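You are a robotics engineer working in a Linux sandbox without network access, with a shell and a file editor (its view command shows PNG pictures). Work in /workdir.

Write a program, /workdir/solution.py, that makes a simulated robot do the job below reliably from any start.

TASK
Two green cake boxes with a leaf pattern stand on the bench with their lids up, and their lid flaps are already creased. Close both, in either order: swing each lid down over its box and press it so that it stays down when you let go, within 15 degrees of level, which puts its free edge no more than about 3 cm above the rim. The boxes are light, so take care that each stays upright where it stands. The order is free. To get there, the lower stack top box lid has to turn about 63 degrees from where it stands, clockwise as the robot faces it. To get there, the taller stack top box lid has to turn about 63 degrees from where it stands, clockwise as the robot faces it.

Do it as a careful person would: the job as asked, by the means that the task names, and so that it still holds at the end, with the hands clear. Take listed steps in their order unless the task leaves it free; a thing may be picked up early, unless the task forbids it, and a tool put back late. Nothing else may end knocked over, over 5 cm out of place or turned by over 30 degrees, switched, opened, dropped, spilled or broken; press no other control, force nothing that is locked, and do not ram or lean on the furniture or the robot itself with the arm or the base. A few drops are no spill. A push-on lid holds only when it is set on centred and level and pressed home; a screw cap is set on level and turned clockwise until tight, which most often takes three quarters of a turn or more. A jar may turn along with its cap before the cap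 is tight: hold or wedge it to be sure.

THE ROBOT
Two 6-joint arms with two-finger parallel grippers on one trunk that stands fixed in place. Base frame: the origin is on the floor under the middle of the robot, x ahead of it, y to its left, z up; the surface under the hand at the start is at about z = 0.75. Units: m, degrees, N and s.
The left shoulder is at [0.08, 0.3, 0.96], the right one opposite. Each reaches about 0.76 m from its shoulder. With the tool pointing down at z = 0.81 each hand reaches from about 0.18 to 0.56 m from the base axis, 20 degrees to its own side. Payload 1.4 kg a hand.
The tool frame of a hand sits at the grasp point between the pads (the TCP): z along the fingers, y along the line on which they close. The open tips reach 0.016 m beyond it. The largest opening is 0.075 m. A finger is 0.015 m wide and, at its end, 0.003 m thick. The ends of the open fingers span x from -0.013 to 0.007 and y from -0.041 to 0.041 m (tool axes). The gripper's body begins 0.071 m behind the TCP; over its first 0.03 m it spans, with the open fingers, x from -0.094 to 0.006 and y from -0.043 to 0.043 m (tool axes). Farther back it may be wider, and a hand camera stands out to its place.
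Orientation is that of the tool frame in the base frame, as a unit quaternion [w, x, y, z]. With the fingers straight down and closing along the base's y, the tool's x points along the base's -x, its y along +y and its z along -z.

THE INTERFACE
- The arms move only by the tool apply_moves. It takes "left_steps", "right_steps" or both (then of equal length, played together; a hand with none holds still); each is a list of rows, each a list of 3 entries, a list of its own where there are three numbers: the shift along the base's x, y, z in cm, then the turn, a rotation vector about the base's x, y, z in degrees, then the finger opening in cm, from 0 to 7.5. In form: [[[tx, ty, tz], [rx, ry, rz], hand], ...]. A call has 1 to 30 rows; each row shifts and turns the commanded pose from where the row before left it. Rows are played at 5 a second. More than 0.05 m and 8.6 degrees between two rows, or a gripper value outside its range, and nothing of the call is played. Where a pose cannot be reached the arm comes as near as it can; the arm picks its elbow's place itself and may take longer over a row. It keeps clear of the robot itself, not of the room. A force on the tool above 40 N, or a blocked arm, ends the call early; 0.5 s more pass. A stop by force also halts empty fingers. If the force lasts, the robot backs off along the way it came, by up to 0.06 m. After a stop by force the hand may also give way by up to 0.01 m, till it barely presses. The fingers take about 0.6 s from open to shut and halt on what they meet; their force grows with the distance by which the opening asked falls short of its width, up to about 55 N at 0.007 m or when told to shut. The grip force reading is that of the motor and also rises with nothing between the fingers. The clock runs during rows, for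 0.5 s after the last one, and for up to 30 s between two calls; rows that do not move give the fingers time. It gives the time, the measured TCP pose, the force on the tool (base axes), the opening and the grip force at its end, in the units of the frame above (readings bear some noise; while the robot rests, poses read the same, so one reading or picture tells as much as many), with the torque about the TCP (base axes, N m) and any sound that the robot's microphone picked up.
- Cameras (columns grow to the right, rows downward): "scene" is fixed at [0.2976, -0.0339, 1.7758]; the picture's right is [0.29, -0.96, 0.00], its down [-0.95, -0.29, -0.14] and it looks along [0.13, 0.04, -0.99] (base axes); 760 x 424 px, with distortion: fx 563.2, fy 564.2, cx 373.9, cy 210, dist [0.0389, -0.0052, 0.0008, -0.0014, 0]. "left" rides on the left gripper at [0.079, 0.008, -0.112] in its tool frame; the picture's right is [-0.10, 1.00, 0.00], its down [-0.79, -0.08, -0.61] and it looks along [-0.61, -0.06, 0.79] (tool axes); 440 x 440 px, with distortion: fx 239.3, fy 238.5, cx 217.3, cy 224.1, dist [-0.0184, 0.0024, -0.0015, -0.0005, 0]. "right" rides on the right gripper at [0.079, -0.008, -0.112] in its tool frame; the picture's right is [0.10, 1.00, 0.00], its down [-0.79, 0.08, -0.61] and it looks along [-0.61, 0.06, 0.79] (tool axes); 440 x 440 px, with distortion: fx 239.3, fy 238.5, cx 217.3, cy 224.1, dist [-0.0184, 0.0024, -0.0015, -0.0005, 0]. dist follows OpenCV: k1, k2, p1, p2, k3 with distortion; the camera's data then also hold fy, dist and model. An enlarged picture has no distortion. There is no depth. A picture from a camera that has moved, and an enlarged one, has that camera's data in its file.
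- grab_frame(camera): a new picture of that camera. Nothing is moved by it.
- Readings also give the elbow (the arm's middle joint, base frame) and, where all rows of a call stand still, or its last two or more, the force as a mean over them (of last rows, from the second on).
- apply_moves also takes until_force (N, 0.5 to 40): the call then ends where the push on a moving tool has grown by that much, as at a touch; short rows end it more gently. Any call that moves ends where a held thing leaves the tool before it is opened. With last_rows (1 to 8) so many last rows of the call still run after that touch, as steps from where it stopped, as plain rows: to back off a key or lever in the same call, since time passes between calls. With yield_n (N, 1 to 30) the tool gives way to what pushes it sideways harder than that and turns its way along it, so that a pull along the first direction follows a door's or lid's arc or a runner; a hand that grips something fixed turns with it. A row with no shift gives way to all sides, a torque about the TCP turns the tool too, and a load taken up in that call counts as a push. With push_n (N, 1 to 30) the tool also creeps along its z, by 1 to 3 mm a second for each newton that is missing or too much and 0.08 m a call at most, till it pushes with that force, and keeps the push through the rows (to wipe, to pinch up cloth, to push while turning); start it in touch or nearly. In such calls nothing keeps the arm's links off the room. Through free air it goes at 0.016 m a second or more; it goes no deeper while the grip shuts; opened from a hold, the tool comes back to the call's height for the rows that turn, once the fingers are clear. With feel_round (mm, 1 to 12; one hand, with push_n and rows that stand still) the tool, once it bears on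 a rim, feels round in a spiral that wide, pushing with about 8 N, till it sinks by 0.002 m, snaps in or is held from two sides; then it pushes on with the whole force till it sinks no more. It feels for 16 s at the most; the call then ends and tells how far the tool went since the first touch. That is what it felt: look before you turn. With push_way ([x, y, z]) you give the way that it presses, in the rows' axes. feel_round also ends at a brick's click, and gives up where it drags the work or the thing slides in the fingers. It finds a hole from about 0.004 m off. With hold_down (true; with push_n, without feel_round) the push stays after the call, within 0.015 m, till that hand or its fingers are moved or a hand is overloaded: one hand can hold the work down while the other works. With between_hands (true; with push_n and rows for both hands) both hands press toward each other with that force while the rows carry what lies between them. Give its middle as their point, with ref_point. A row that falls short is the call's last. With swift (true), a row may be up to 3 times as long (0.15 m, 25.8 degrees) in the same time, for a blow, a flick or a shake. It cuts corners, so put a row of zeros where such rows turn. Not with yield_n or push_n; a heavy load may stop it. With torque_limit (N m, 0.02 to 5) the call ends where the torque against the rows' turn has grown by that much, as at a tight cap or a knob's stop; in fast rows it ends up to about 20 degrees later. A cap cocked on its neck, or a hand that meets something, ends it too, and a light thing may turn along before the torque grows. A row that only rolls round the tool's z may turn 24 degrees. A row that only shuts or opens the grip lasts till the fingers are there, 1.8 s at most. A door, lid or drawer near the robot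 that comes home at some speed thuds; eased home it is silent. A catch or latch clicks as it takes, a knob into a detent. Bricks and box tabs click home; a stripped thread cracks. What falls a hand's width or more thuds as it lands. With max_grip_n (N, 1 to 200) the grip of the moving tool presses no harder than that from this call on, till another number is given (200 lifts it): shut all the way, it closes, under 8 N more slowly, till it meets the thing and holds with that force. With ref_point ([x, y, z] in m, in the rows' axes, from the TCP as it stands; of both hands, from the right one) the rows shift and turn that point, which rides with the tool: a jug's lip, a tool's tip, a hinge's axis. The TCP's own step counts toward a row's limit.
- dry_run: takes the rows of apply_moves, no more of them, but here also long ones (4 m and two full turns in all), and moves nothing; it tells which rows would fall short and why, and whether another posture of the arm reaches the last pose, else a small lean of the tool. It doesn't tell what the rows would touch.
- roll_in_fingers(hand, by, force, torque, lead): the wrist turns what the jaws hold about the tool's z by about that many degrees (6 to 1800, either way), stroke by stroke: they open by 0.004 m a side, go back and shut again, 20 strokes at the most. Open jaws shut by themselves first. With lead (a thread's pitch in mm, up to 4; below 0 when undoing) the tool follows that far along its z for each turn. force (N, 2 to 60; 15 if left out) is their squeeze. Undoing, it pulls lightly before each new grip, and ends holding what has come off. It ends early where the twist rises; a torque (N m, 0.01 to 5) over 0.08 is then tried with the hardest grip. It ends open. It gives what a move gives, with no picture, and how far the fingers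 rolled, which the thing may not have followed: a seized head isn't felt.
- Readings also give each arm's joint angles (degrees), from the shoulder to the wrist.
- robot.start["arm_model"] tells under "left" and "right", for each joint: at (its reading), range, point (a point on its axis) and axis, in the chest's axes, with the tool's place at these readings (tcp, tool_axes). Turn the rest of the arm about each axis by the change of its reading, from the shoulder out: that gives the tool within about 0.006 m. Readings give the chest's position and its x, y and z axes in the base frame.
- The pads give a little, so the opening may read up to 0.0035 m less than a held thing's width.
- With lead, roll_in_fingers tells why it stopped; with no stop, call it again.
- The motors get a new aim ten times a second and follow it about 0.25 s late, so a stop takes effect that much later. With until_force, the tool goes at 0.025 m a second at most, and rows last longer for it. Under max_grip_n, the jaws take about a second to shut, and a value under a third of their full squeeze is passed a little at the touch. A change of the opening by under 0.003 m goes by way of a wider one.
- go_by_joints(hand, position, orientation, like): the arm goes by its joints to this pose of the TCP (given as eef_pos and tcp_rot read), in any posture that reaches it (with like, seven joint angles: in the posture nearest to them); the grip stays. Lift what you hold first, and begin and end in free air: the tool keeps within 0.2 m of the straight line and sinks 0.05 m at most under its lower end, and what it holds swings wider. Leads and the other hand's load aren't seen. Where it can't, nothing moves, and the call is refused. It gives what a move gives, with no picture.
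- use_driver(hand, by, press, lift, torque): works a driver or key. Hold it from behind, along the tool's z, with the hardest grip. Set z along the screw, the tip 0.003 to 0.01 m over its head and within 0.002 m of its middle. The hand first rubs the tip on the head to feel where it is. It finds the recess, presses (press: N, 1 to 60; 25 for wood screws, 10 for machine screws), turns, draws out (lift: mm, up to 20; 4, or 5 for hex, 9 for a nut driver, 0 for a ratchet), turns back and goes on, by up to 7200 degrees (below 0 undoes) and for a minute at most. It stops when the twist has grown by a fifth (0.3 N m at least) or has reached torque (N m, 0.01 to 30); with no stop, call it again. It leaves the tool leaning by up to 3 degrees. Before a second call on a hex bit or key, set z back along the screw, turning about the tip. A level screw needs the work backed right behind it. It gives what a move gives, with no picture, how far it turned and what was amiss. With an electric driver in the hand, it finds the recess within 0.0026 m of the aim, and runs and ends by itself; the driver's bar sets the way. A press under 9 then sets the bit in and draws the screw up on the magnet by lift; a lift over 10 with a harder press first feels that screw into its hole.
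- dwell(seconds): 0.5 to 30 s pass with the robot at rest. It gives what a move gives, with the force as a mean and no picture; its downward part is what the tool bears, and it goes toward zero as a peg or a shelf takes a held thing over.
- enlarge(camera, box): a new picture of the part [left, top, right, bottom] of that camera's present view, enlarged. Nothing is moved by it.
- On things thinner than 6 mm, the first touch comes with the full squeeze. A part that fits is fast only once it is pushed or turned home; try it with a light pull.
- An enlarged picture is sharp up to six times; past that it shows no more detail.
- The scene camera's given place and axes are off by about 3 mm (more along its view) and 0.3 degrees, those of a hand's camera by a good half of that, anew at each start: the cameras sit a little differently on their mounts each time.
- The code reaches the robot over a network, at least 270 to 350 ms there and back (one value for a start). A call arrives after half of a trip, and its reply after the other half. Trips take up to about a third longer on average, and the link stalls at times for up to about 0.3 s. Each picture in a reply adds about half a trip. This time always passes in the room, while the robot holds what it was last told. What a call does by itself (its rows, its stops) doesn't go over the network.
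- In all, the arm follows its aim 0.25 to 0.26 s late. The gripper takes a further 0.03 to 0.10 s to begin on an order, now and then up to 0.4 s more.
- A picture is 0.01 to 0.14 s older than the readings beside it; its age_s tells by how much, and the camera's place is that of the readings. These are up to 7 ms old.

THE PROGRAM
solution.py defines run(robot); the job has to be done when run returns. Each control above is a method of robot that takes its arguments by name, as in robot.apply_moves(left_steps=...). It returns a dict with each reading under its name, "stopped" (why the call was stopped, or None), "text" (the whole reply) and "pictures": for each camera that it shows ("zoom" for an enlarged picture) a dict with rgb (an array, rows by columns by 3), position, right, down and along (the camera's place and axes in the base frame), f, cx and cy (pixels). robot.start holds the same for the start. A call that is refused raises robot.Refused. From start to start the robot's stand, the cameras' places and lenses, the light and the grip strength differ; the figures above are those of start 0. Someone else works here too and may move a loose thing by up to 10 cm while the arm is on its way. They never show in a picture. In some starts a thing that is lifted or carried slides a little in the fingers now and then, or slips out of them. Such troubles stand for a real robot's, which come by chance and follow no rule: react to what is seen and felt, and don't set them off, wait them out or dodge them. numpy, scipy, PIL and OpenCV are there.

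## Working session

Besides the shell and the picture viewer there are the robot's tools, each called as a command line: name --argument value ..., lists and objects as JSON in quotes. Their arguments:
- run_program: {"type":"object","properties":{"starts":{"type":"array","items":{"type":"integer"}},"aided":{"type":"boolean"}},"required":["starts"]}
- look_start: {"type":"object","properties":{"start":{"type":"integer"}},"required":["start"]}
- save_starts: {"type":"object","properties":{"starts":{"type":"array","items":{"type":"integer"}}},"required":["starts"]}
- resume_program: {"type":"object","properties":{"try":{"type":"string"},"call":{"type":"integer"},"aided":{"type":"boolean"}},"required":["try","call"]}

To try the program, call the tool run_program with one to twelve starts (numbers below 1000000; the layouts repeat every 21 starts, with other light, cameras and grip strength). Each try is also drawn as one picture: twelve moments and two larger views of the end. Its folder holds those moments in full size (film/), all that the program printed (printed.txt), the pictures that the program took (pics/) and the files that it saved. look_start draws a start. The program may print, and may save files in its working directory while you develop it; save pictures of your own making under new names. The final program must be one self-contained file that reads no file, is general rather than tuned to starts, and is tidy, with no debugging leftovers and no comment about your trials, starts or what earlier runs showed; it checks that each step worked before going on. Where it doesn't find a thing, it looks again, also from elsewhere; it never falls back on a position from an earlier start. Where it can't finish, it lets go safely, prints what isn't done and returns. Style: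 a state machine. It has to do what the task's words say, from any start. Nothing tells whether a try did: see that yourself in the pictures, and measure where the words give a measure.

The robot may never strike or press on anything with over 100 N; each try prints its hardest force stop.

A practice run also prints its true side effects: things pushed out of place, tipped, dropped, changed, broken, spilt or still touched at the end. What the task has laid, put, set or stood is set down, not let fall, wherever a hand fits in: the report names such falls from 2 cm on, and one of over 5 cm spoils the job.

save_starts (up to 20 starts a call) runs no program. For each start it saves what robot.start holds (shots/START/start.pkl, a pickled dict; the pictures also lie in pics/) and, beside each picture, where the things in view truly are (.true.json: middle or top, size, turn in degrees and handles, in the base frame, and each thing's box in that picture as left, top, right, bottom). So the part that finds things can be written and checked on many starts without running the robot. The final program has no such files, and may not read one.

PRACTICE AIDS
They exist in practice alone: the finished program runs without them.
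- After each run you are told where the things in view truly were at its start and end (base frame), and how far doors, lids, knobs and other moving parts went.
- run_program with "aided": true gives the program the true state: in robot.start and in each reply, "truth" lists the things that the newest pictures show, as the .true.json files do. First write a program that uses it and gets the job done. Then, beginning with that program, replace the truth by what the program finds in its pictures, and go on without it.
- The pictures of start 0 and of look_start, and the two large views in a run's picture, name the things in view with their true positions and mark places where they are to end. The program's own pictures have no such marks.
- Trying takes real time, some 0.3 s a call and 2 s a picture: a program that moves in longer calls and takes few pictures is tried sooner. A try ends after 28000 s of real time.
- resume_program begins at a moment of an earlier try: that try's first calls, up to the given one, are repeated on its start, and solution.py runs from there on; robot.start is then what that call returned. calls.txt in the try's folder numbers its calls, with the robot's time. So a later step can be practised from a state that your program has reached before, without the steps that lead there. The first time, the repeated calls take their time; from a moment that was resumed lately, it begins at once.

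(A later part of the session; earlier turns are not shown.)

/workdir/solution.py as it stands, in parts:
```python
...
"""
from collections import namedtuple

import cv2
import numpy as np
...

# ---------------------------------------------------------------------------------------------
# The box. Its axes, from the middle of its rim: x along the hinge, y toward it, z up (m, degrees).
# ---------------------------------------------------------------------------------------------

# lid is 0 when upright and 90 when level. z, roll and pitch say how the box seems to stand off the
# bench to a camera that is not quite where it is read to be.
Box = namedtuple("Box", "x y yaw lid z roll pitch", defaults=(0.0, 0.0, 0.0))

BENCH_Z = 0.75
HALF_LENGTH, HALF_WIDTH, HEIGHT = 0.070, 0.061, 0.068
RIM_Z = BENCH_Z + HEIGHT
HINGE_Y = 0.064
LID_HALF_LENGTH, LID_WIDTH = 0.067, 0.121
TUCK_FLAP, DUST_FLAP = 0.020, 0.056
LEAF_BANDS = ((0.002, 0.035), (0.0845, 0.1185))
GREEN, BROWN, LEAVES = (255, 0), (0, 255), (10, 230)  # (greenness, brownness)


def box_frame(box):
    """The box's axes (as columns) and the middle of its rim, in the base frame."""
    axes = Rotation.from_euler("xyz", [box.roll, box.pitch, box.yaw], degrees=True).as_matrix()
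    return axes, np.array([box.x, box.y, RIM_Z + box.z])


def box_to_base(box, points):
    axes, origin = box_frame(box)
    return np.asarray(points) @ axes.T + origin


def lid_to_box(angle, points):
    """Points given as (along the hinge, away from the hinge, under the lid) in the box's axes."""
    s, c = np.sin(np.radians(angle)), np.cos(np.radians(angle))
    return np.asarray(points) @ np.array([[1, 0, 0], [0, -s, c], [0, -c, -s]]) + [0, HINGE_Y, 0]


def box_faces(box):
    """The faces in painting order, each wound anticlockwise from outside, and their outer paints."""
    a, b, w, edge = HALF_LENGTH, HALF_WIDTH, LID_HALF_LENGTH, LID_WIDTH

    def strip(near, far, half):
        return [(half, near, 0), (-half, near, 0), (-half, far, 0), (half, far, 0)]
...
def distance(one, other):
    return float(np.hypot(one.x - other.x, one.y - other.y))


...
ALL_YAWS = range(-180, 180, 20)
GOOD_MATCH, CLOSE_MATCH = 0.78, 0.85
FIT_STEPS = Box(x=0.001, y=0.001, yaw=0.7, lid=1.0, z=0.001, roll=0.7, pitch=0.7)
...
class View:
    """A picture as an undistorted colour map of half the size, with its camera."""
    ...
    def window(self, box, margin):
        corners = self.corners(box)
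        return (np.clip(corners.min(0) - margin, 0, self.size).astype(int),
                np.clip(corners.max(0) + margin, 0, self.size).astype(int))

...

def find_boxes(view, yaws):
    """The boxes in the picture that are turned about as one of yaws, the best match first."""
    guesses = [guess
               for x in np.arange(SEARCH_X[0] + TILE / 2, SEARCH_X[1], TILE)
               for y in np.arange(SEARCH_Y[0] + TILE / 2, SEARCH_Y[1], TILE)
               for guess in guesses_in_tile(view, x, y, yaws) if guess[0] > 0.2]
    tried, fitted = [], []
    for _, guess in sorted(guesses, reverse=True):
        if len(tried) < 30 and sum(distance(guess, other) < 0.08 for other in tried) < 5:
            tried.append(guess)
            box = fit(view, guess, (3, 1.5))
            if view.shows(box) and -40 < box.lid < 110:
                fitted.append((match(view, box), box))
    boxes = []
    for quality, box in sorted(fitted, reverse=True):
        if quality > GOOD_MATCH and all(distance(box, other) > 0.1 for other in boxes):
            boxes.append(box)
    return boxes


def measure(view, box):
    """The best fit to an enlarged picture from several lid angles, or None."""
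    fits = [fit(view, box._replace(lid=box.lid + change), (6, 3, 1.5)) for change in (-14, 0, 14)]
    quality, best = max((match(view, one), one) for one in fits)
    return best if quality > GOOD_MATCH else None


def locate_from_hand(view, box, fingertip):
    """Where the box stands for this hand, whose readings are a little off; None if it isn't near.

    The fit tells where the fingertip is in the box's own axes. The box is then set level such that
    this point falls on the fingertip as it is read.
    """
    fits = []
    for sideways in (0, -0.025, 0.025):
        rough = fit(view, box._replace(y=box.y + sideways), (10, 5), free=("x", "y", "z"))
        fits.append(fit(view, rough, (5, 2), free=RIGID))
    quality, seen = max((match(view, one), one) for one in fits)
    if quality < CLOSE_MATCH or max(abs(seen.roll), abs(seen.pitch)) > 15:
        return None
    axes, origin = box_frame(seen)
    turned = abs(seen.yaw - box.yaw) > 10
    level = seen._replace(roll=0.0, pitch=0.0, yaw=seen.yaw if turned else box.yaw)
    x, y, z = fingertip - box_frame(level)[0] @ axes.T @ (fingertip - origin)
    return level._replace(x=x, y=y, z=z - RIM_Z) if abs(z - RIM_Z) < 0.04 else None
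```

```bash
cd /workdir; python3 - <<'EOF'
s=open('solution.py').read()
s=s.replace("GOOD_MATCH, CLOSE_MATCH = 0.78, 0.85","GOOD_MATCH, HAND_MATCH, CLOSE_MATCH = 0.78, 0.84, 0.91  # from the scene camera, a hand, close up")
s=s.replace("if quality < CLOSE_MATCH or max(abs(seen.roll), abs(seen.pitch)) > 15:","if quality < CLOSE_MATCH or max(abs(seen.roll), abs(seen.pitch)) > 15 or distance(seen, box) > 0.13:")
s=s.replace('''def find_boxes(view, yaws):''','''def find_boxes(view, yaws, least_match):''').replace("if quality > GOOD_MATCH and all(","if quality > least_match and all(")
s=s.replace("from collections import namedtuple\n","from collections import namedtuple\nfrom enum import Enum, auto\n")
s+='''

# ---------------------------------------------------------------------------------------------
# Moving
# ---------------------------------------------------------------------------------------------

FINGERTIP = np.array([0, 0, 0.016])  # in the tool frame
SHOULDER_X, SHOULDER_Y = 0.08, 0.30
TRAVEL_Z = 0.99                      # the fingertips pass well over an upright lid
PARK = (0.34, 0.38, 35)              # ahead, to the hand's own side, tilt: out of the scene camera's way
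LOOKOUT = (0.36, 0.17, 10)           # the same, for a view of the bench by the hand's camera
STAND_OFF_ANGLE, STAND_OFF_RADIUS = 22, 0.10
PRESS_ANGLE, PRESS_RADIUS = 88, 0.088
PRESS_STEP, PRESS_STEPS = 0.005, 9

# tilt of the fingers from the vertical, their swivel toward the arm's own heading, and how far the
# touch is moved along the hinge toward the robot: each one reaches farther than the one before
REACH_OPTIONS = ((35, 0, 0), (45, 0, 0), (55, 0, 0), (55, 0, 0.035), (55, 20, 0.035), (55, 35, 0.045))

Stroke = namedtuple("Stroke", "hand turn along")


def tool_turn(tilt, heading=0.0):
    """Fingers down, then tilted forward by tilt and swung round the vertical by heading."""
    return Rotation.from_euler("yz", [180 - tilt, heading], degrees=True)


def lid_arc(box, along):
    """Fingertip places from behind the lid round its hinge to nearly level.

    The arc draws in toward the hinge, so that the rubbing holds the light box against the push.
    """
    first = min(box.lid, PRESS_ANGLE) - STAND_OFF_ANGLE
    count = int(np.ceil((PRESS_ANGLE - first) / 6)) + 1
    angles, radii = np.linspace(first, PRESS_ANGLE, count), np.linspace(STAND_OFF_RADIUS, PRESS_RADIUS, count)
    return box_to_base(box, [lid_to_box(angle, (along, radius, 0)) for angle, radius in zip(angles, radii)])


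def overhead(point):
    return np.array([point[0], point[1], max(point[2], TRAVEL_Z)])


class Hand:
    """One arm, steered by the tip of its shut fingers."""

    def __init__(self, robot, side):
        self.robot, self.side = robot, side
        self.sign = 1 if side == "left" else -1
        self.reading = robot.start
        self.aim, self.turn = self.read_pose()

    def read_pose(self):
        w, x, y, z = self.reading[self.side + "_tcp_rot"]
        turn = Rotation.from_quat([x, y, z, w])
        return np.array(self.reading[self.side + "_eef_pos"]) + turn.apply(FINGERTIP), turn

    @property
    def fingertip(self):
        return self.read_pose()[0]

    def rows(self, points, turn, step, turn_step):
        """Rows through the points; the change to the new turn is made on the last leg."""
        rows, tcp = [], self.aim - self.turn.apply(FINGERTIP)
        for i, point in enumerate(points):
            leg_turn = turn if i == len(points) - 1 else self.turn
            shift = point - leg_turn.apply(FINGERTIP) - tcp
            spin = (leg_turn * self.turn.inv()).as_rotvec(degrees=True)
            count = int(np.ceil(max(np.linalg.norm(shift) / step, np.linalg.norm(spin) / turn_step, 1)))
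            rows += [[(100 * shift / count).tolist(), (spin / count).tolist(), 0.0]] * count
            tcp = tcp + shift
        return rows

    def reaches(self, points, turn):
        rows = self.rows(points[:1], turn, np.inf, np.inf)
        rows += [[(100 * shift).tolist(), [0, 0, 0], 0.0] for shift in np.diff(points, axis=0)]
        return "fall short" not in self.robot.dry_run(**{self.side + "_steps": rows})["text"]

    def move(self, points, turn=None, step=0.04):
        """Go through the points; says whether the hand got there unhindered."""
        turn = self.turn if turn is None else turn
        rows = self.rows(points, turn, step, 7)
        for first in range(0, len(rows), 30):
            self.reading = self.robot.apply_moves(**{self.side + "_steps": rows[first:first + 30]})
            if self.reading["stopped"]:
                break
        if self.reading["stopped"] or np.linalg.norm(self.fingertip - points[-1]) > 0.04:
            self.aim, self.turn = self.read_pose()
            return False
        self.aim, self.turn = np.array(points[-1]), turn
        return True

    def travel(self, point, turn):
        """Rise straight up, then cross over everything on the bench."""
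        if self.aim[2] < TRAVEL_Z - 0.01 and not self.move([overhead(self.aim)], step=0.025):
            return False
        return self.move([overhead(point)], turn)

    def go_to(self, station):
        ahead, aside, tilt = station
        point = np.array([ahead, self.sign * aside, TRAVEL_Z])
        return np.linalg.norm(self.aim - point) < 0.005 or self.travel(point, tool_turn(tilt))

    def view(self):
        return View(self.robot.grab_frame(camera=self.side)["pictures"][self.side])

    def plan(self, box):
        """The most upright way for this hand to push the lid, or None if it is out of reach."""
        hinge_heading = (box.yaw + 90) % 180 - 90
        arm_heading = np.degrees(np.arctan2(box.y - self.sign * SHOULDER_Y, box.x - SHOULDER_X))
        for tilt, swivel, nearer in REACH_OPTIONS:
            turn = tool_turn(tilt, hinge_heading + np.clip(arm_heading - hinge_heading, -swivel, swivel))
            along = -nearer * np.sign(np.cos(np.radians(box.yaw)))
            arc = lid_arc(box, along)
            path = np.array([overhead(arc[0]), arc[0], arc[len(arc) // 2], arc[-1] - [0, 0, 0.03]])
            if self.reaches(path + [0.015, 0, 0], turn):
                return Stroke(self, turn, along)
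        return None


# ---------------------------------------------------------------------------------------------
# The job
# ---------------------------------------------------------------------------------------------

BOX_COUNT = 2
SHUT_ANGLE = 78        # 15 degrees from level is 75; the rest is for the error of measuring
SAME_BOX = 0.12        # two boxes cannot stand nearer to each other than this
MOVED = 0.025
TRIES_PER_BOX, TRIES_IN_ALL = 5, 12


class State(Enum):
    SURVEY = auto()
    CHOOSE = auto()
    APPROACH = auto()
    CHECK = auto()
    SWING = auto()
    PRESS = auto()
    FINISH = auto()
    END = auto()


class Job:
    """The state machine: the method of each state does its step and returns the next state."""

    def __init__(self, robot):
        self.robot = robot
        self.hands = [Hand(robot, "left"), Hand(robot, "right")]
        self.boxes = []        # as of the last survey
        self.tries = []        # where a box stood at each approach
        self.target = None
        self.stroke = None
        self.unseen_at = None  # where a hand's camera last failed to find its lid

    def run(self):
        steps = {State.SURVEY: self.survey, State.CHOOSE: self.choose, State.APPROACH: self.approach,
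                 State.CHECK: self.check, State.SWING: self.swing, State.PRESS: self.press,
                 State.FINISH: self.finish}
        state = State.SURVEY
        while state is not State.END:
            try:
                state = steps[state]()
            except self.robot.Refused as refusal:
                print(f"Not done: a call was refused in {state.name}: {refusal}")
                state = State.END if state is State.FINISH else State.FINISH

    def park(self):
        """Both hands clear of the boxes; a hand that is hindered tries once more."""
        return all([hand.go_to(PARK) or hand.go_to(PARK) for hand in self.hands])

    def look_from_above(self, yaws):
        view = View(self.robot.grab_frame(camera="scene")["pictures"]["scene"])
        boxes = []
        for box in find_boxes(view, yaws, GOOD_MATCH):
            low, high = view.window(box, 8)
            zoom = self.robot.enlarge(camera="scene", box=(2 * np.r_[low, high]).tolist())
            boxes.append(measure(View(zoom["pictures"]["zoom"]), box))
        return [box for box in boxes if box]

    def look_from_hand(self, hand):
        boxes = find_boxes(hand.view(), ALL_YAWS, HAND_MATCH) if hand.go_to(LOOKOUT) else []
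        hand.go_to(PARK)
        return boxes

    def survey(self):
        """With the hands out of the way, find both boxes and measure their lids."""
        self.park()
        yaws = ALL_YAWS
        if len(self.boxes) == BOX_COUNT:  # a shut box looks much the same when turned half round
            yaws = sorted({20 * round(box.yaw / 20) + change for box in self.boxes for change in (-40, -20, 0, 20, 40)})
        looks = [lambda: self.look_from_above(yaws),
                 lambda: self.look_from_above(ALL_YAWS),
                 lambda: self.look_from_hand(self.hands[0]),
                 lambda: self.look_from_hand(self.hands[1])]
        found = []
        for look in looks:
            for box in look():
                if len(found) < BOX_COUNT and all(distance(box, other) > SAME_BOX for other in found):
                    found.append(box)
            if len(found) == BOX_COUNT:
                break
        self.boxes = sorted(found, key=lambda box: -box.y)
        print("Seen:", "; ".join(describe(box) for box in self.boxes) or "no box")
        return State.CHOOSE

    def may_try(self, box):
        on_this_box = sum(distance(box, earlier) < SAME_BOX for earlier in self.tries)
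        return on_this_box < TRIES_PER_BOX and len(self.tries) < TRIES_IN_ALL

    def choose(self):
        """The next box whose lid is still up."""
        self.stroke = None
        self.target = next((box for box in self.boxes if box.lid < SHUT_ANGLE and self.may_try(box)), None)
        return State.APPROACH if self.target else State.FINISH

    def approach(self):
        """Bring the fingertip of the nearer hand that reaches to a place just behind the lid."""
        box = self.target
        self.tries.append(box)
        hands = [self.stroke.hand] if self.stroke else sorted(self.hands, key=lambda hand: -hand.sign * (box.y + 0.02))
        self.stroke = next(filter(None, (hand.plan(box) for hand in hands)), None)
        if not self.stroke:
            print("Out of reach:", describe(box))
            return State.SURVEY
        hand, turn, along = self.stroke
        stand_off = lid_arc(box, along)[0]
        arrived = hand.travel(stand_off, turn) and hand.move([stand_off], step=0.02)
        return State.CHECK if arrived else State.SURVEY

    def check(self):
        """A last look before the touch, as the box may have been moved meanwhile."""
        hand, box = self.stroke.hand, self.target
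        seen = locate_from_hand(hand.view(), box, hand.fingertip)
        if not seen:
            if self.unseen_at and distance(box, self.unseen_at) < 0.01:
                return State.SWING  # a fresh survey has shown the box in this very place again
            print("The lid is not in front of the hand; looking again.")
            self.unseen_at = box
            return State.SURVEY
        self.target = seen
        if distance(seen, box) < MOVED and seen.yaw == box.yaw:
            return State.SWING
        print("Not where it was seen before:", describe(seen))
        return State.APPROACH if self.may_try(seen) else State.SURVEY

    def swing(self):
        """Push the lid round its hinge until it is nearly level."""
        swung = self.stroke.hand.move(lid_arc(self.target, self.stroke.along), step=0.015)
        return State.PRESS if swung else State.SURVEY

    def press(self):
        """Press down in small steps until the lid yields no more; pressing on would drag the box."""
        hand = self.stroke.hand
        for _ in range(PRESS_STEPS):
            height = hand.fingertip[2]
            if not hand.move([hand.aim - [0, 0, PRESS_STEP]]) or height - hand.fingertip[2] < 0.3 * PRESS_STEP:
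                break
        else:
            print("The lid's stop was not felt.")
        return State.SURVEY

    def finish(self):
        """Leave the hands clear and say how things stand."""
        if not self.park():
            print("Not done: a hand could not be drawn back.")
        if len(self.boxes) < BOX_COUNT:
            print(f"Not done: only {len(self.boxes)} of {BOX_COUNT} boxes found.")
        for box in self.boxes:
            print("Shut:" if box.lid >= SHUT_ANGLE else "Not done, the lid is still up:", describe(box))
        return State.END


def describe(box):
    return f"box at ({box.x:.3f}, {box.y:.3f}), turned {box.yaw:.0f}, lid {90 - box.lid:.1f} degrees above level"


def run(robot):
    Job(robot).run()
'''
open('solution.py','w').write(s)
EOF
python3 -c "
import solution as S, numpy as np
print(S.tool_turn(35,10).as_matrix().round(2)); print(S.lid_arc(S.Box(.5,.119,0,27.4),0).round(3)[[0,4,-1]])"; awk 'length>110' solution.py
```

```text
[[-0.81 -0.17  0.56]
 [-0.14  0.98  0.1 ]
 [-0.57  0.   -0.82]]
[[0.5   0.174 0.918]
 [0.5   0.136 0.902]
 [0.5   0.095 0.821]]
    dust = np.array([(w, 0.003, 0), (w, edge, 0), (w - 0.004, 0.067, DUST_FLAP), (w - 0.004, 0.056, DUST_FLAP)])
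        colours = cv2.undistort(colour_map(picture["rgb"]), lens, np.array(picture.get("dist", np.zeros(5)), float))
            yaws = sorted({20 * round(box.yaw / 20) + change for box in self.boxes for change in (-40, -20, 0, 20, 40)})
        hands = [self.stroke.hand] if self.stroke else sorted(self.hands, key=lambda hand: -hand.sign * (box.y + 0.02))
            if not hand.move([hand.aim - [0, 0, PRESS_STEP]]) or height - hand.fingertip[2] < 0.3 * PRESS_STEP:
    return f"box at ({box.x:.3f}, {box.y:.3f}), turned {box.yaw:.0f}, lid {90 - box.lid:.1f} degrees above level"
```

run_program --starts '[100,101,102]'

```text
start 100: the program ran to its end; ended at 71 s after 35 calls; force stops 0; side effects: none; picture: runs/007_start100/film.png
truly, at the start (base frame, m): lower stack top box lid middle [0.55, 0.154, 0.871], turned to 27.4 degrees (shut 90.0, open -25.0); taller stack top box lid middle [0.55, -0.086, 0.871], turned to 27.4 degrees (shut 90.0, open -25.0); lower stack top box left dust flap middle [0.484, 0.134, 0.861], turned to 94.9 degrees (shut 89.0, open 0.0); taller stack top box left dust flap middle [0.484, -0.106, 0.861], turned to 94.9 degrees (shut 89.0, open 0.0); taller stack top box tuck flap middle [0.55, -0.123, 0.919], turned to 95.3 degrees (shut 82.0, open 0.0); lower stack top box tuck flap middle [0.55, 0.117, 0.919], turned to 95.3 degrees (shut 82.0, open 0.0); cake box middle [0.55, -0.121, 0.784], turned 0.0 degrees; cake box middle [0.55, 0.119, 0.784], turned 0.0 degrees; lower stack top box right dust flap middle [0.616, 0.134, 0.861], turned to 94.9 degrees (shut 89.0, open 0.0); order card middle [0.65, -0.3, 0.75], turned -88.0 degrees; taller stack top box right dust flap middle [0.616, -0.106,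 0.861], turned to 94.9 degrees (shut 89.0, open 0.0); ink pad middle [0.649, -0.455, 0.757], turned -90.0 degrees; top green box blank tuck flap middle [0.698, 0.413, 0.758], turned to -0.1 degrees (shut 90.0, open 0.0); green box blank tuck flap middle [0.695, 0.42, 0.754], turned to 0.0 degrees (shut 90.0, open 0.0); green box blank tuck flap middle [0.701, 0.426, 0.756], turned to -0.0 degrees (shut 90.0, open 0.0); green box blank tuck flap middle [0.702, 0.446, 0.752], turned to 0.0 degrees (shut 90.0, open 0.0)
truly, at the end (base frame, m): lower stack top box lid middle [0.547, 0.123, 0.825], turned to 83.2 degrees (shut 90.0, open -25.0); taller stack top box lid middle [0.549, -0.119, 0.825], turned to 83.3 degrees (shut 90.0, open -25.0); taller stack top box tuck flap middle [0.549, -0.18, 0.822], turned to 95.1 degrees (shut 82.0, open 0.0); taller stack top box left dust flap middle [0.483, -0.121, 0.803], turned to 95.0 degrees (shut 89.0, open 0.0); lower stack top box left dust flap middle [0.481, 0.121, 0.803], turned to 95.0 degrees (shut 89.0, open 0.0); cake box middle [0.547, 0.12, 0.784], turned 0.0 degrees; ink pad middle [0.649, -0.455, 0.757], turned -90.0 degrees; cake box middle [0.549, -0.122, 0.784], turned 0.0 degrees; order card middle [0.65, -0.3, 0.75], turned -88.0 degrees; lower stack top box tuck flap middle [0.547, 0.063, 0.822], turned to 95.1 degrees (shut 82.0, open 0.0); taller stack top box right dust flap middle [0.615, -0.122, 0.803], turned to 95.0 degrees (shut 89.0, open 0.0); lower stack top box right dust flap middle [0.613, 0.12, 0.803], turned to 95.0 degrees (shut 89.0, open 0.0); green box blank tuck flap middle [0.695, 0.42, 0.754], turned to 0.0 degrees (shut 90.0, open 0.0); top green box blank tuck flap middle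 [0.698, 0.413, 0.758], turned to -0.1 degrees (shut 90.0, open 0.0); green box blank tuck flap middle [0.698, 0.413, 0.757], turned to -0.1 degrees (shut 90.0, open 0.0); green box blank tuck flap middle [0.696, 0.421, 0.753], turned to 0.0 degrees (shut 90.0, open 0.0)
truly, parts that move: lower stack top box lid turns from 90 (shut) to -25 (open) degrees: 27.4 at the start, 27.4 to 95.7 on the way, 83.2 at the end; taller stack top box lid turns from 90 (shut) to -25 (open) degrees: 27.4 at the start, 27.4 to 95.7 on the way, 83.3 at the end; lower stack top box left dust flap turns from 89 (shut) to 0 (open) degrees: 94.9 at the start, 94.9 to 95 on the way, 95 at the end; taller stack top box left dust flap turns from 89 (shut) to 0 (open) degrees: 94.9 at the start, 94.9 to 95 on the way, 95 at the end; taller stack top box tuck flap turns from 82 (shut) to 0 (open) degrees: 95.3 at the start, 95.1 to 95.3 on the way, 95.1 at the end; lower stack top box tuck flap turns from 82 (shut) to 0 (open) degrees: 95.3 at the start, 95.1 to 95.3 on the way, 95.1 at the end; lower stack top box right dust flap turns from 89 (shut) to 0 (open) degrees: 94.9 at the start, 94.9 to 95 on the way, 95 at the end; taller stack top box right dust flap turns from 89 (shut) to 0 (open) degrees: 94.9 at the start, 94.9 to 95 on the way, 95 at the end
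Seen: box at (0.556, 0.118), turned 0, lid 62.6 degrees above level; box at (0.558, -0.122), turned 0, lid 62.6 degrees above level
Seen: box at (0.554, 0.119), turned -0, lid 7.1 degrees above level; box at (0.558, -0.122), turned 0, lid 62.6 degrees above level
Seen: box at (0.554, 0.119), turned -0, lid 7.3 degrees above level; box at (0.557, -0.123), turned -0, lid 7.5 degrees above level
Shut: box at (0.554, 0.119), turned -0, lid 7.3 degrees above level
Shut: box at (0.557, -0.123), turned -0, lid 7.5 degrees above level

start 101: the program ran to its end; ended at 66 s after 35 calls; force stops 0; side effects: none; picture: runs/007_start101/film.png
truly, at the start (base frame, m): lower stack top box lid middle [0.55, 0.154, 0.871], turned to 27.4 degrees (shut 90.0, open -25.0); taller stack top box lid middle [0.55, -0.086, 0.871], turned to 27.4 degrees (shut 90.0, open -25.0); lower stack top box left dust flap middle [0.484, 0.134, 0.861], turned to 94.9 degrees (shut 89.0, open 0.0); taller stack top box left dust flap middle [0.484, -0.106, 0.861], turned to 94.9 degrees (shut 89.0, open 0.0); taller stack top box tuck flap middle [0.55, -0.123, 0.919], turned to 95.3 degrees (shut 82.0, open 0.0); lower stack top box tuck flap middle [0.55, 0.117, 0.919], turned to 95.3 degrees (shut 82.0, open 0.0); cake box middle [0.55, 0.119, 0.784], turned 0.0 degrees; cake box middle [0.55, -0.121, 0.784], turned 0.0 degrees; lower stack top box right dust flap middle [0.616, 0.134, 0.861], turned to 94.9 degrees (shut 89.0, open 0.0); order card middle [0.65, -0.3, 0.75], turned -88.0 degrees; taller stack top box right dust flap middle [0.616, -0.106, 0.861], turned to 94.9 degrees (shut 89.0, open 0.0); ink pad middle [0.649, -0.455, 0.757], turned -90.0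 degrees; top green box blank tuck flap middle [0.698, 0.413, 0.758], turned to -0.1 degrees (shut 90.0, open 0.0); green box blank tuck flap middle [0.695, 0.42, 0.754], turned to 0.0 degrees (shut 90.0, open 0.0); green box blank tuck flap middle [0.701, 0.426, 0.756], turned to -0.0 degrees (shut 90.0, open 0.0); green box blank tuck flap middle [0.702, 0.446, 0.752], turned to 0.0 degrees (shut 90.0, open 0.0)
truly, at the end (base frame, m): lower stack top box lid middle [0.548, 0.123, 0.825], turned to 83.4 degrees (shut 90.0, open -25.0); taller stack top box lid middle [0.55, -0.119, 0.825], turned to 83.3 degrees (shut 90.0, open -25.0); taller stack top box tuck flap middle [0.55, -0.18, 0.822], turned to 95.1 degrees (shut 82.0, open 0.0); taller stack top box left dust flap middle [0.484, -0.122, 0.803], turned to 95.0 degrees (shut 89.0, open 0.0); lower stack top box left dust flap middle [0.483, 0.121, 0.803], turned to 95.3 degrees (shut 89.0, open 0.0); cake box middle [0.55, -0.122, 0.784], turned 0.0 degrees; ink pad middle [0.649, -0.455, 0.757], turned -90.0 degrees; cake box middle [0.548, 0.12, 0.784], turned 0.0 degrees; order card middle [0.65, -0.3, 0.75], turned -88.0 degrees; lower stack top box tuck flap middle [0.548, 0.063, 0.822], turned to 95.1 degrees (shut 82.0, open 0.0); taller stack top box right dust flap middle [0.616, -0.122, 0.803], turned to 95.0 degrees (shut 89.0, open 0.0); lower stack top box right dust flap middle [0.614, 0.12, 0.803], turned to 95.3 degrees (shut 89.0, open 0.0); green box blank tuck flap middle [0.695, 0.42, 0.754], turned to 0.0 degrees (shut 90.0, open 0.0); top green box blank tuck flap middle [0.698, 0.413, 0.758], turned to -0.1 degrees (shut 90.0, open 0.0); green box blank tuck flap middle [0.698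, 0.413, 0.757], turned to -0.1 degrees (shut 90.0, open 0.0); green box blank tuck flap middle [0.696, 0.421, 0.753], turned to 0.0 degrees (shut 90.0, open 0.0)
truly, parts that move: lower stack top box lid turns from 90 (shut) to -25 (open) degrees: 27.4 at the start, 27.4 to 95.7 on the way, 83.4 at the end; taller stack top box lid turns from 90 (shut) to -25 (open) degrees: 27.4 at the start, 27.4 to 95.7 on the way, 83.3 at the end; lower stack top box left dust flap turns from 89 (shut) to 0 (open) degrees: 94.9 at the start, 94.9 to 95.4 on the way, 95.3 at the end; taller stack top box left dust flap turns from 89 (shut) to 0 (open) degrees: 94.9 at the start, 94.9 to 95 on the way, 95 at the end; taller stack top box tuck flap turns from 82 (shut) to 0 (open) degrees: 95.3 at the start, 95.1 to 95.3 on the way, 95.1 at the end; lower stack top box tuck flap turns from 82 (shut) to 0 (open) degrees: 95.3 at the start, 95.1 to 95.3 on the way, 95.1 at the end; lower stack top box right dust flap turns from 89 (shut) to 0 (open) degrees: 94.9 at the start, 94.9 to 95.3 on the way, 95.3 at the end; taller stack top box right dust flap turns from 89 (shut) to 0 (open) degrees: 94.9 at the start, 94.9 to 95 on the way, 95 at the end
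Seen: box at (0.549, 0.119), turned 0, lid 62.9 degrees above level; box at (0.549, -0.119), turned 0, lid 62.5 degrees above level
Seen: box at (0.548, 0.122), turned -0, lid 7.4 degrees above level; box at (0.549, -0.119), turned 0, lid 62.5 degrees above level
Seen: box at (0.548, 0.122), turned 0, lid 7.4 degrees above level; box at (0.550, -0.120), turned 0, lid 6.9 degrees above level
Shut: box at (0.548, 0.122), turned 0, lid 7.4 degrees above level
Shut: box at (0.550, -0.120), turned 0, lid 6.9 degrees above level

start 102: the program ran to its end; ended at 67 s after 35 calls; force stops 0; side effects: none; picture: runs/007_start102/film.png
truly, at the start (base frame, m): lower stack top box lid middle [0.55, 0.154, 0.871], turned to 27.4 degrees (shut 90.0, open -25.0); taller stack top box lid middle [0.55, -0.086, 0.871], turned to 27.4 degrees (shut 90.0, open -25.0); lower stack top box left dust flap middle [0.484, 0.134, 0.861], turned to 94.9 degrees (shut 89.0, open 0.0); taller stack top box left dust flap middle [0.484, -0.106, 0.861], turned to 94.9 degrees (shut 89.0, open 0.0); taller stack top box tuck flap middle [0.55, -0.123, 0.919], turned to 95.3 degrees (shut 82.0, open 0.0); lower stack top box tuck flap middle [0.55, 0.117, 0.919], turned to 95.3 degrees (shut 82.0, open 0.0); cake box middle [0.55, 0.119, 0.784], turned 0.0 degrees; cake box middle [0.55, -0.121, 0.784], turned 0.0 degrees; lower stack top box right dust flap middle [0.616, 0.134, 0.861], turned to 94.9 degrees (shut 89.0, open 0.0); order card middle [0.65, -0.3, 0.75], turned -88.0 degrees; taller stack top box right dust flap middle [0.616, -0.106, 0.861], turned to 94.9 degrees (shut 89.0, open 0.0); ink pad middle [0.649, -0.455, 0.757], turned -90.0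 degrees; top green box blank tuck flap middle [0.698, 0.413, 0.758], turned to -0.1 degrees (shut 90.0, open 0.0); green box blank tuck flap middle [0.695, 0.42, 0.754], turned to 0.0 degrees (shut 90.0, open 0.0); green box blank tuck flap middle [0.701, 0.426, 0.756], turned to -0.0 degrees (shut 90.0, open 0.0); green box blank tuck flap middle [0.702, 0.446, 0.752], turned to 0.0 degrees (shut 90.0, open 0.0)
truly, at the end (base frame, m): lower stack top box lid middle [0.548, 0.123, 0.825], turned to 83.2 degrees (shut 90.0, open -25.0); taller stack top box lid middle [0.55, -0.119, 0.825], turned to 83.2 degrees (shut 90.0, open -25.0); taller stack top box tuck flap middle [0.55, -0.179, 0.822], turned to 95.1 degrees (shut 82.0, open 0.0); lower stack top box left dust flap middle [0.482, 0.121, 0.803], turned to 95.0 degrees (shut 89.0, open 0.0); taller stack top box left dust flap middle [0.484, -0.121, 0.803], turned to 95.3 degrees (shut 89.0, open 0.0); cake box middle [0.548, 0.12, 0.784], turned -1.0 degrees; ink pad middle [0.649, -0.455, 0.757], turned -90.0 degrees; cake box middle [0.55, -0.122, 0.784], turned 0.0 degrees; order card middle [0.65, -0.3, 0.75], turned -88.0 degrees; lower stack top box tuck flap middle [0.547, 0.063, 0.822], turned to 95.1 degrees (shut 82.0, open 0.0); lower stack top box right dust flap middle [0.614, 0.12, 0.803], turned to 95.0 degrees (shut 89.0, open 0.0); taller stack top box right dust flap middle [0.616, -0.122, 0.803], turned to 95.3 degrees (shut 89.0, open 0.0); green box blank tuck flap middle [0.695, 0.42, 0.754], turned to 0.0 degrees (shut 90.0, open 0.0); top green box blank tuck flap middle [0.698, 0.413, 0.758], turned to -0.1 degrees (shut 90.0, open 0.0); green box blank tuck flap middle [0.698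, 0.413, 0.757], turned to -0.1 degrees (shut 90.0, open 0.0); green box blank tuck flap middle [0.696, 0.421, 0.753], turned to 0.0 degrees (shut 90.0, open 0.0)
truly, parts that move: lower stack top box lid turns from 90 (shut) to -25 (open) degrees: 27.4 at the start, 27.4 to 95.7 on the way, 83.2 at the end; taller stack top box lid turns from 90 (shut) to -25 (open) degrees: 27.4 at the start, 27.4 to 95.7 on the way, 83.2 at the end; lower stack top box left dust flap turns from 89 (shut) to 0 (open) degrees: 94.9 at the start, 94.9 to 95 on the way, 95 at the end; taller stack top box left dust flap turns from 89 (shut) to 0 (open) degrees: 94.9 at the start, 94.9 to 95.3 on the way, 95.3 at the end; taller stack top box tuck flap turns from 82 (shut) to 0 (open) degrees: 95.3 at the start, 95.1 to 95.3 on the way, 95.1 at the end; lower stack top box tuck flap turns from 82 (shut) to 0 (open) degrees: 95.3 at the start, 95.1 to 95.3 on the way, 95.1 at the end; lower stack top box right dust flap turns from 89 (shut) to 0 (open) degrees: 94.9 at the start, 94.9 to 95 on the way, 95 at the end; taller stack top box right dust flap turns from 89 (shut) to 0 (open) degrees: 94.9 at the start, 94.9 to 95.3 on the way, 95.3 at the end
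Seen: box at (0.557, 0.115), turned -0, lid 63.0 degrees above level; box at (0.557, -0.125), turned 0, lid 62.7 degrees above level
Seen: box at (0.555, 0.117), turned -0, lid 7.4 degrees above level; box at (0.557, -0.125), turned -0, lid 62.8 degrees above level
Seen: box at (0.554, 0.117), turned -0, lid 8.1 degrees above level; box at (0.557, -0.125), turned -0, lid 8.6 degrees above level
Shut: box at (0.554, 0.117), turned -0, lid 8.1 degrees above level
Shut: box at (0.557, -0.125), turned -0, lid 8.6 degrees above level
```

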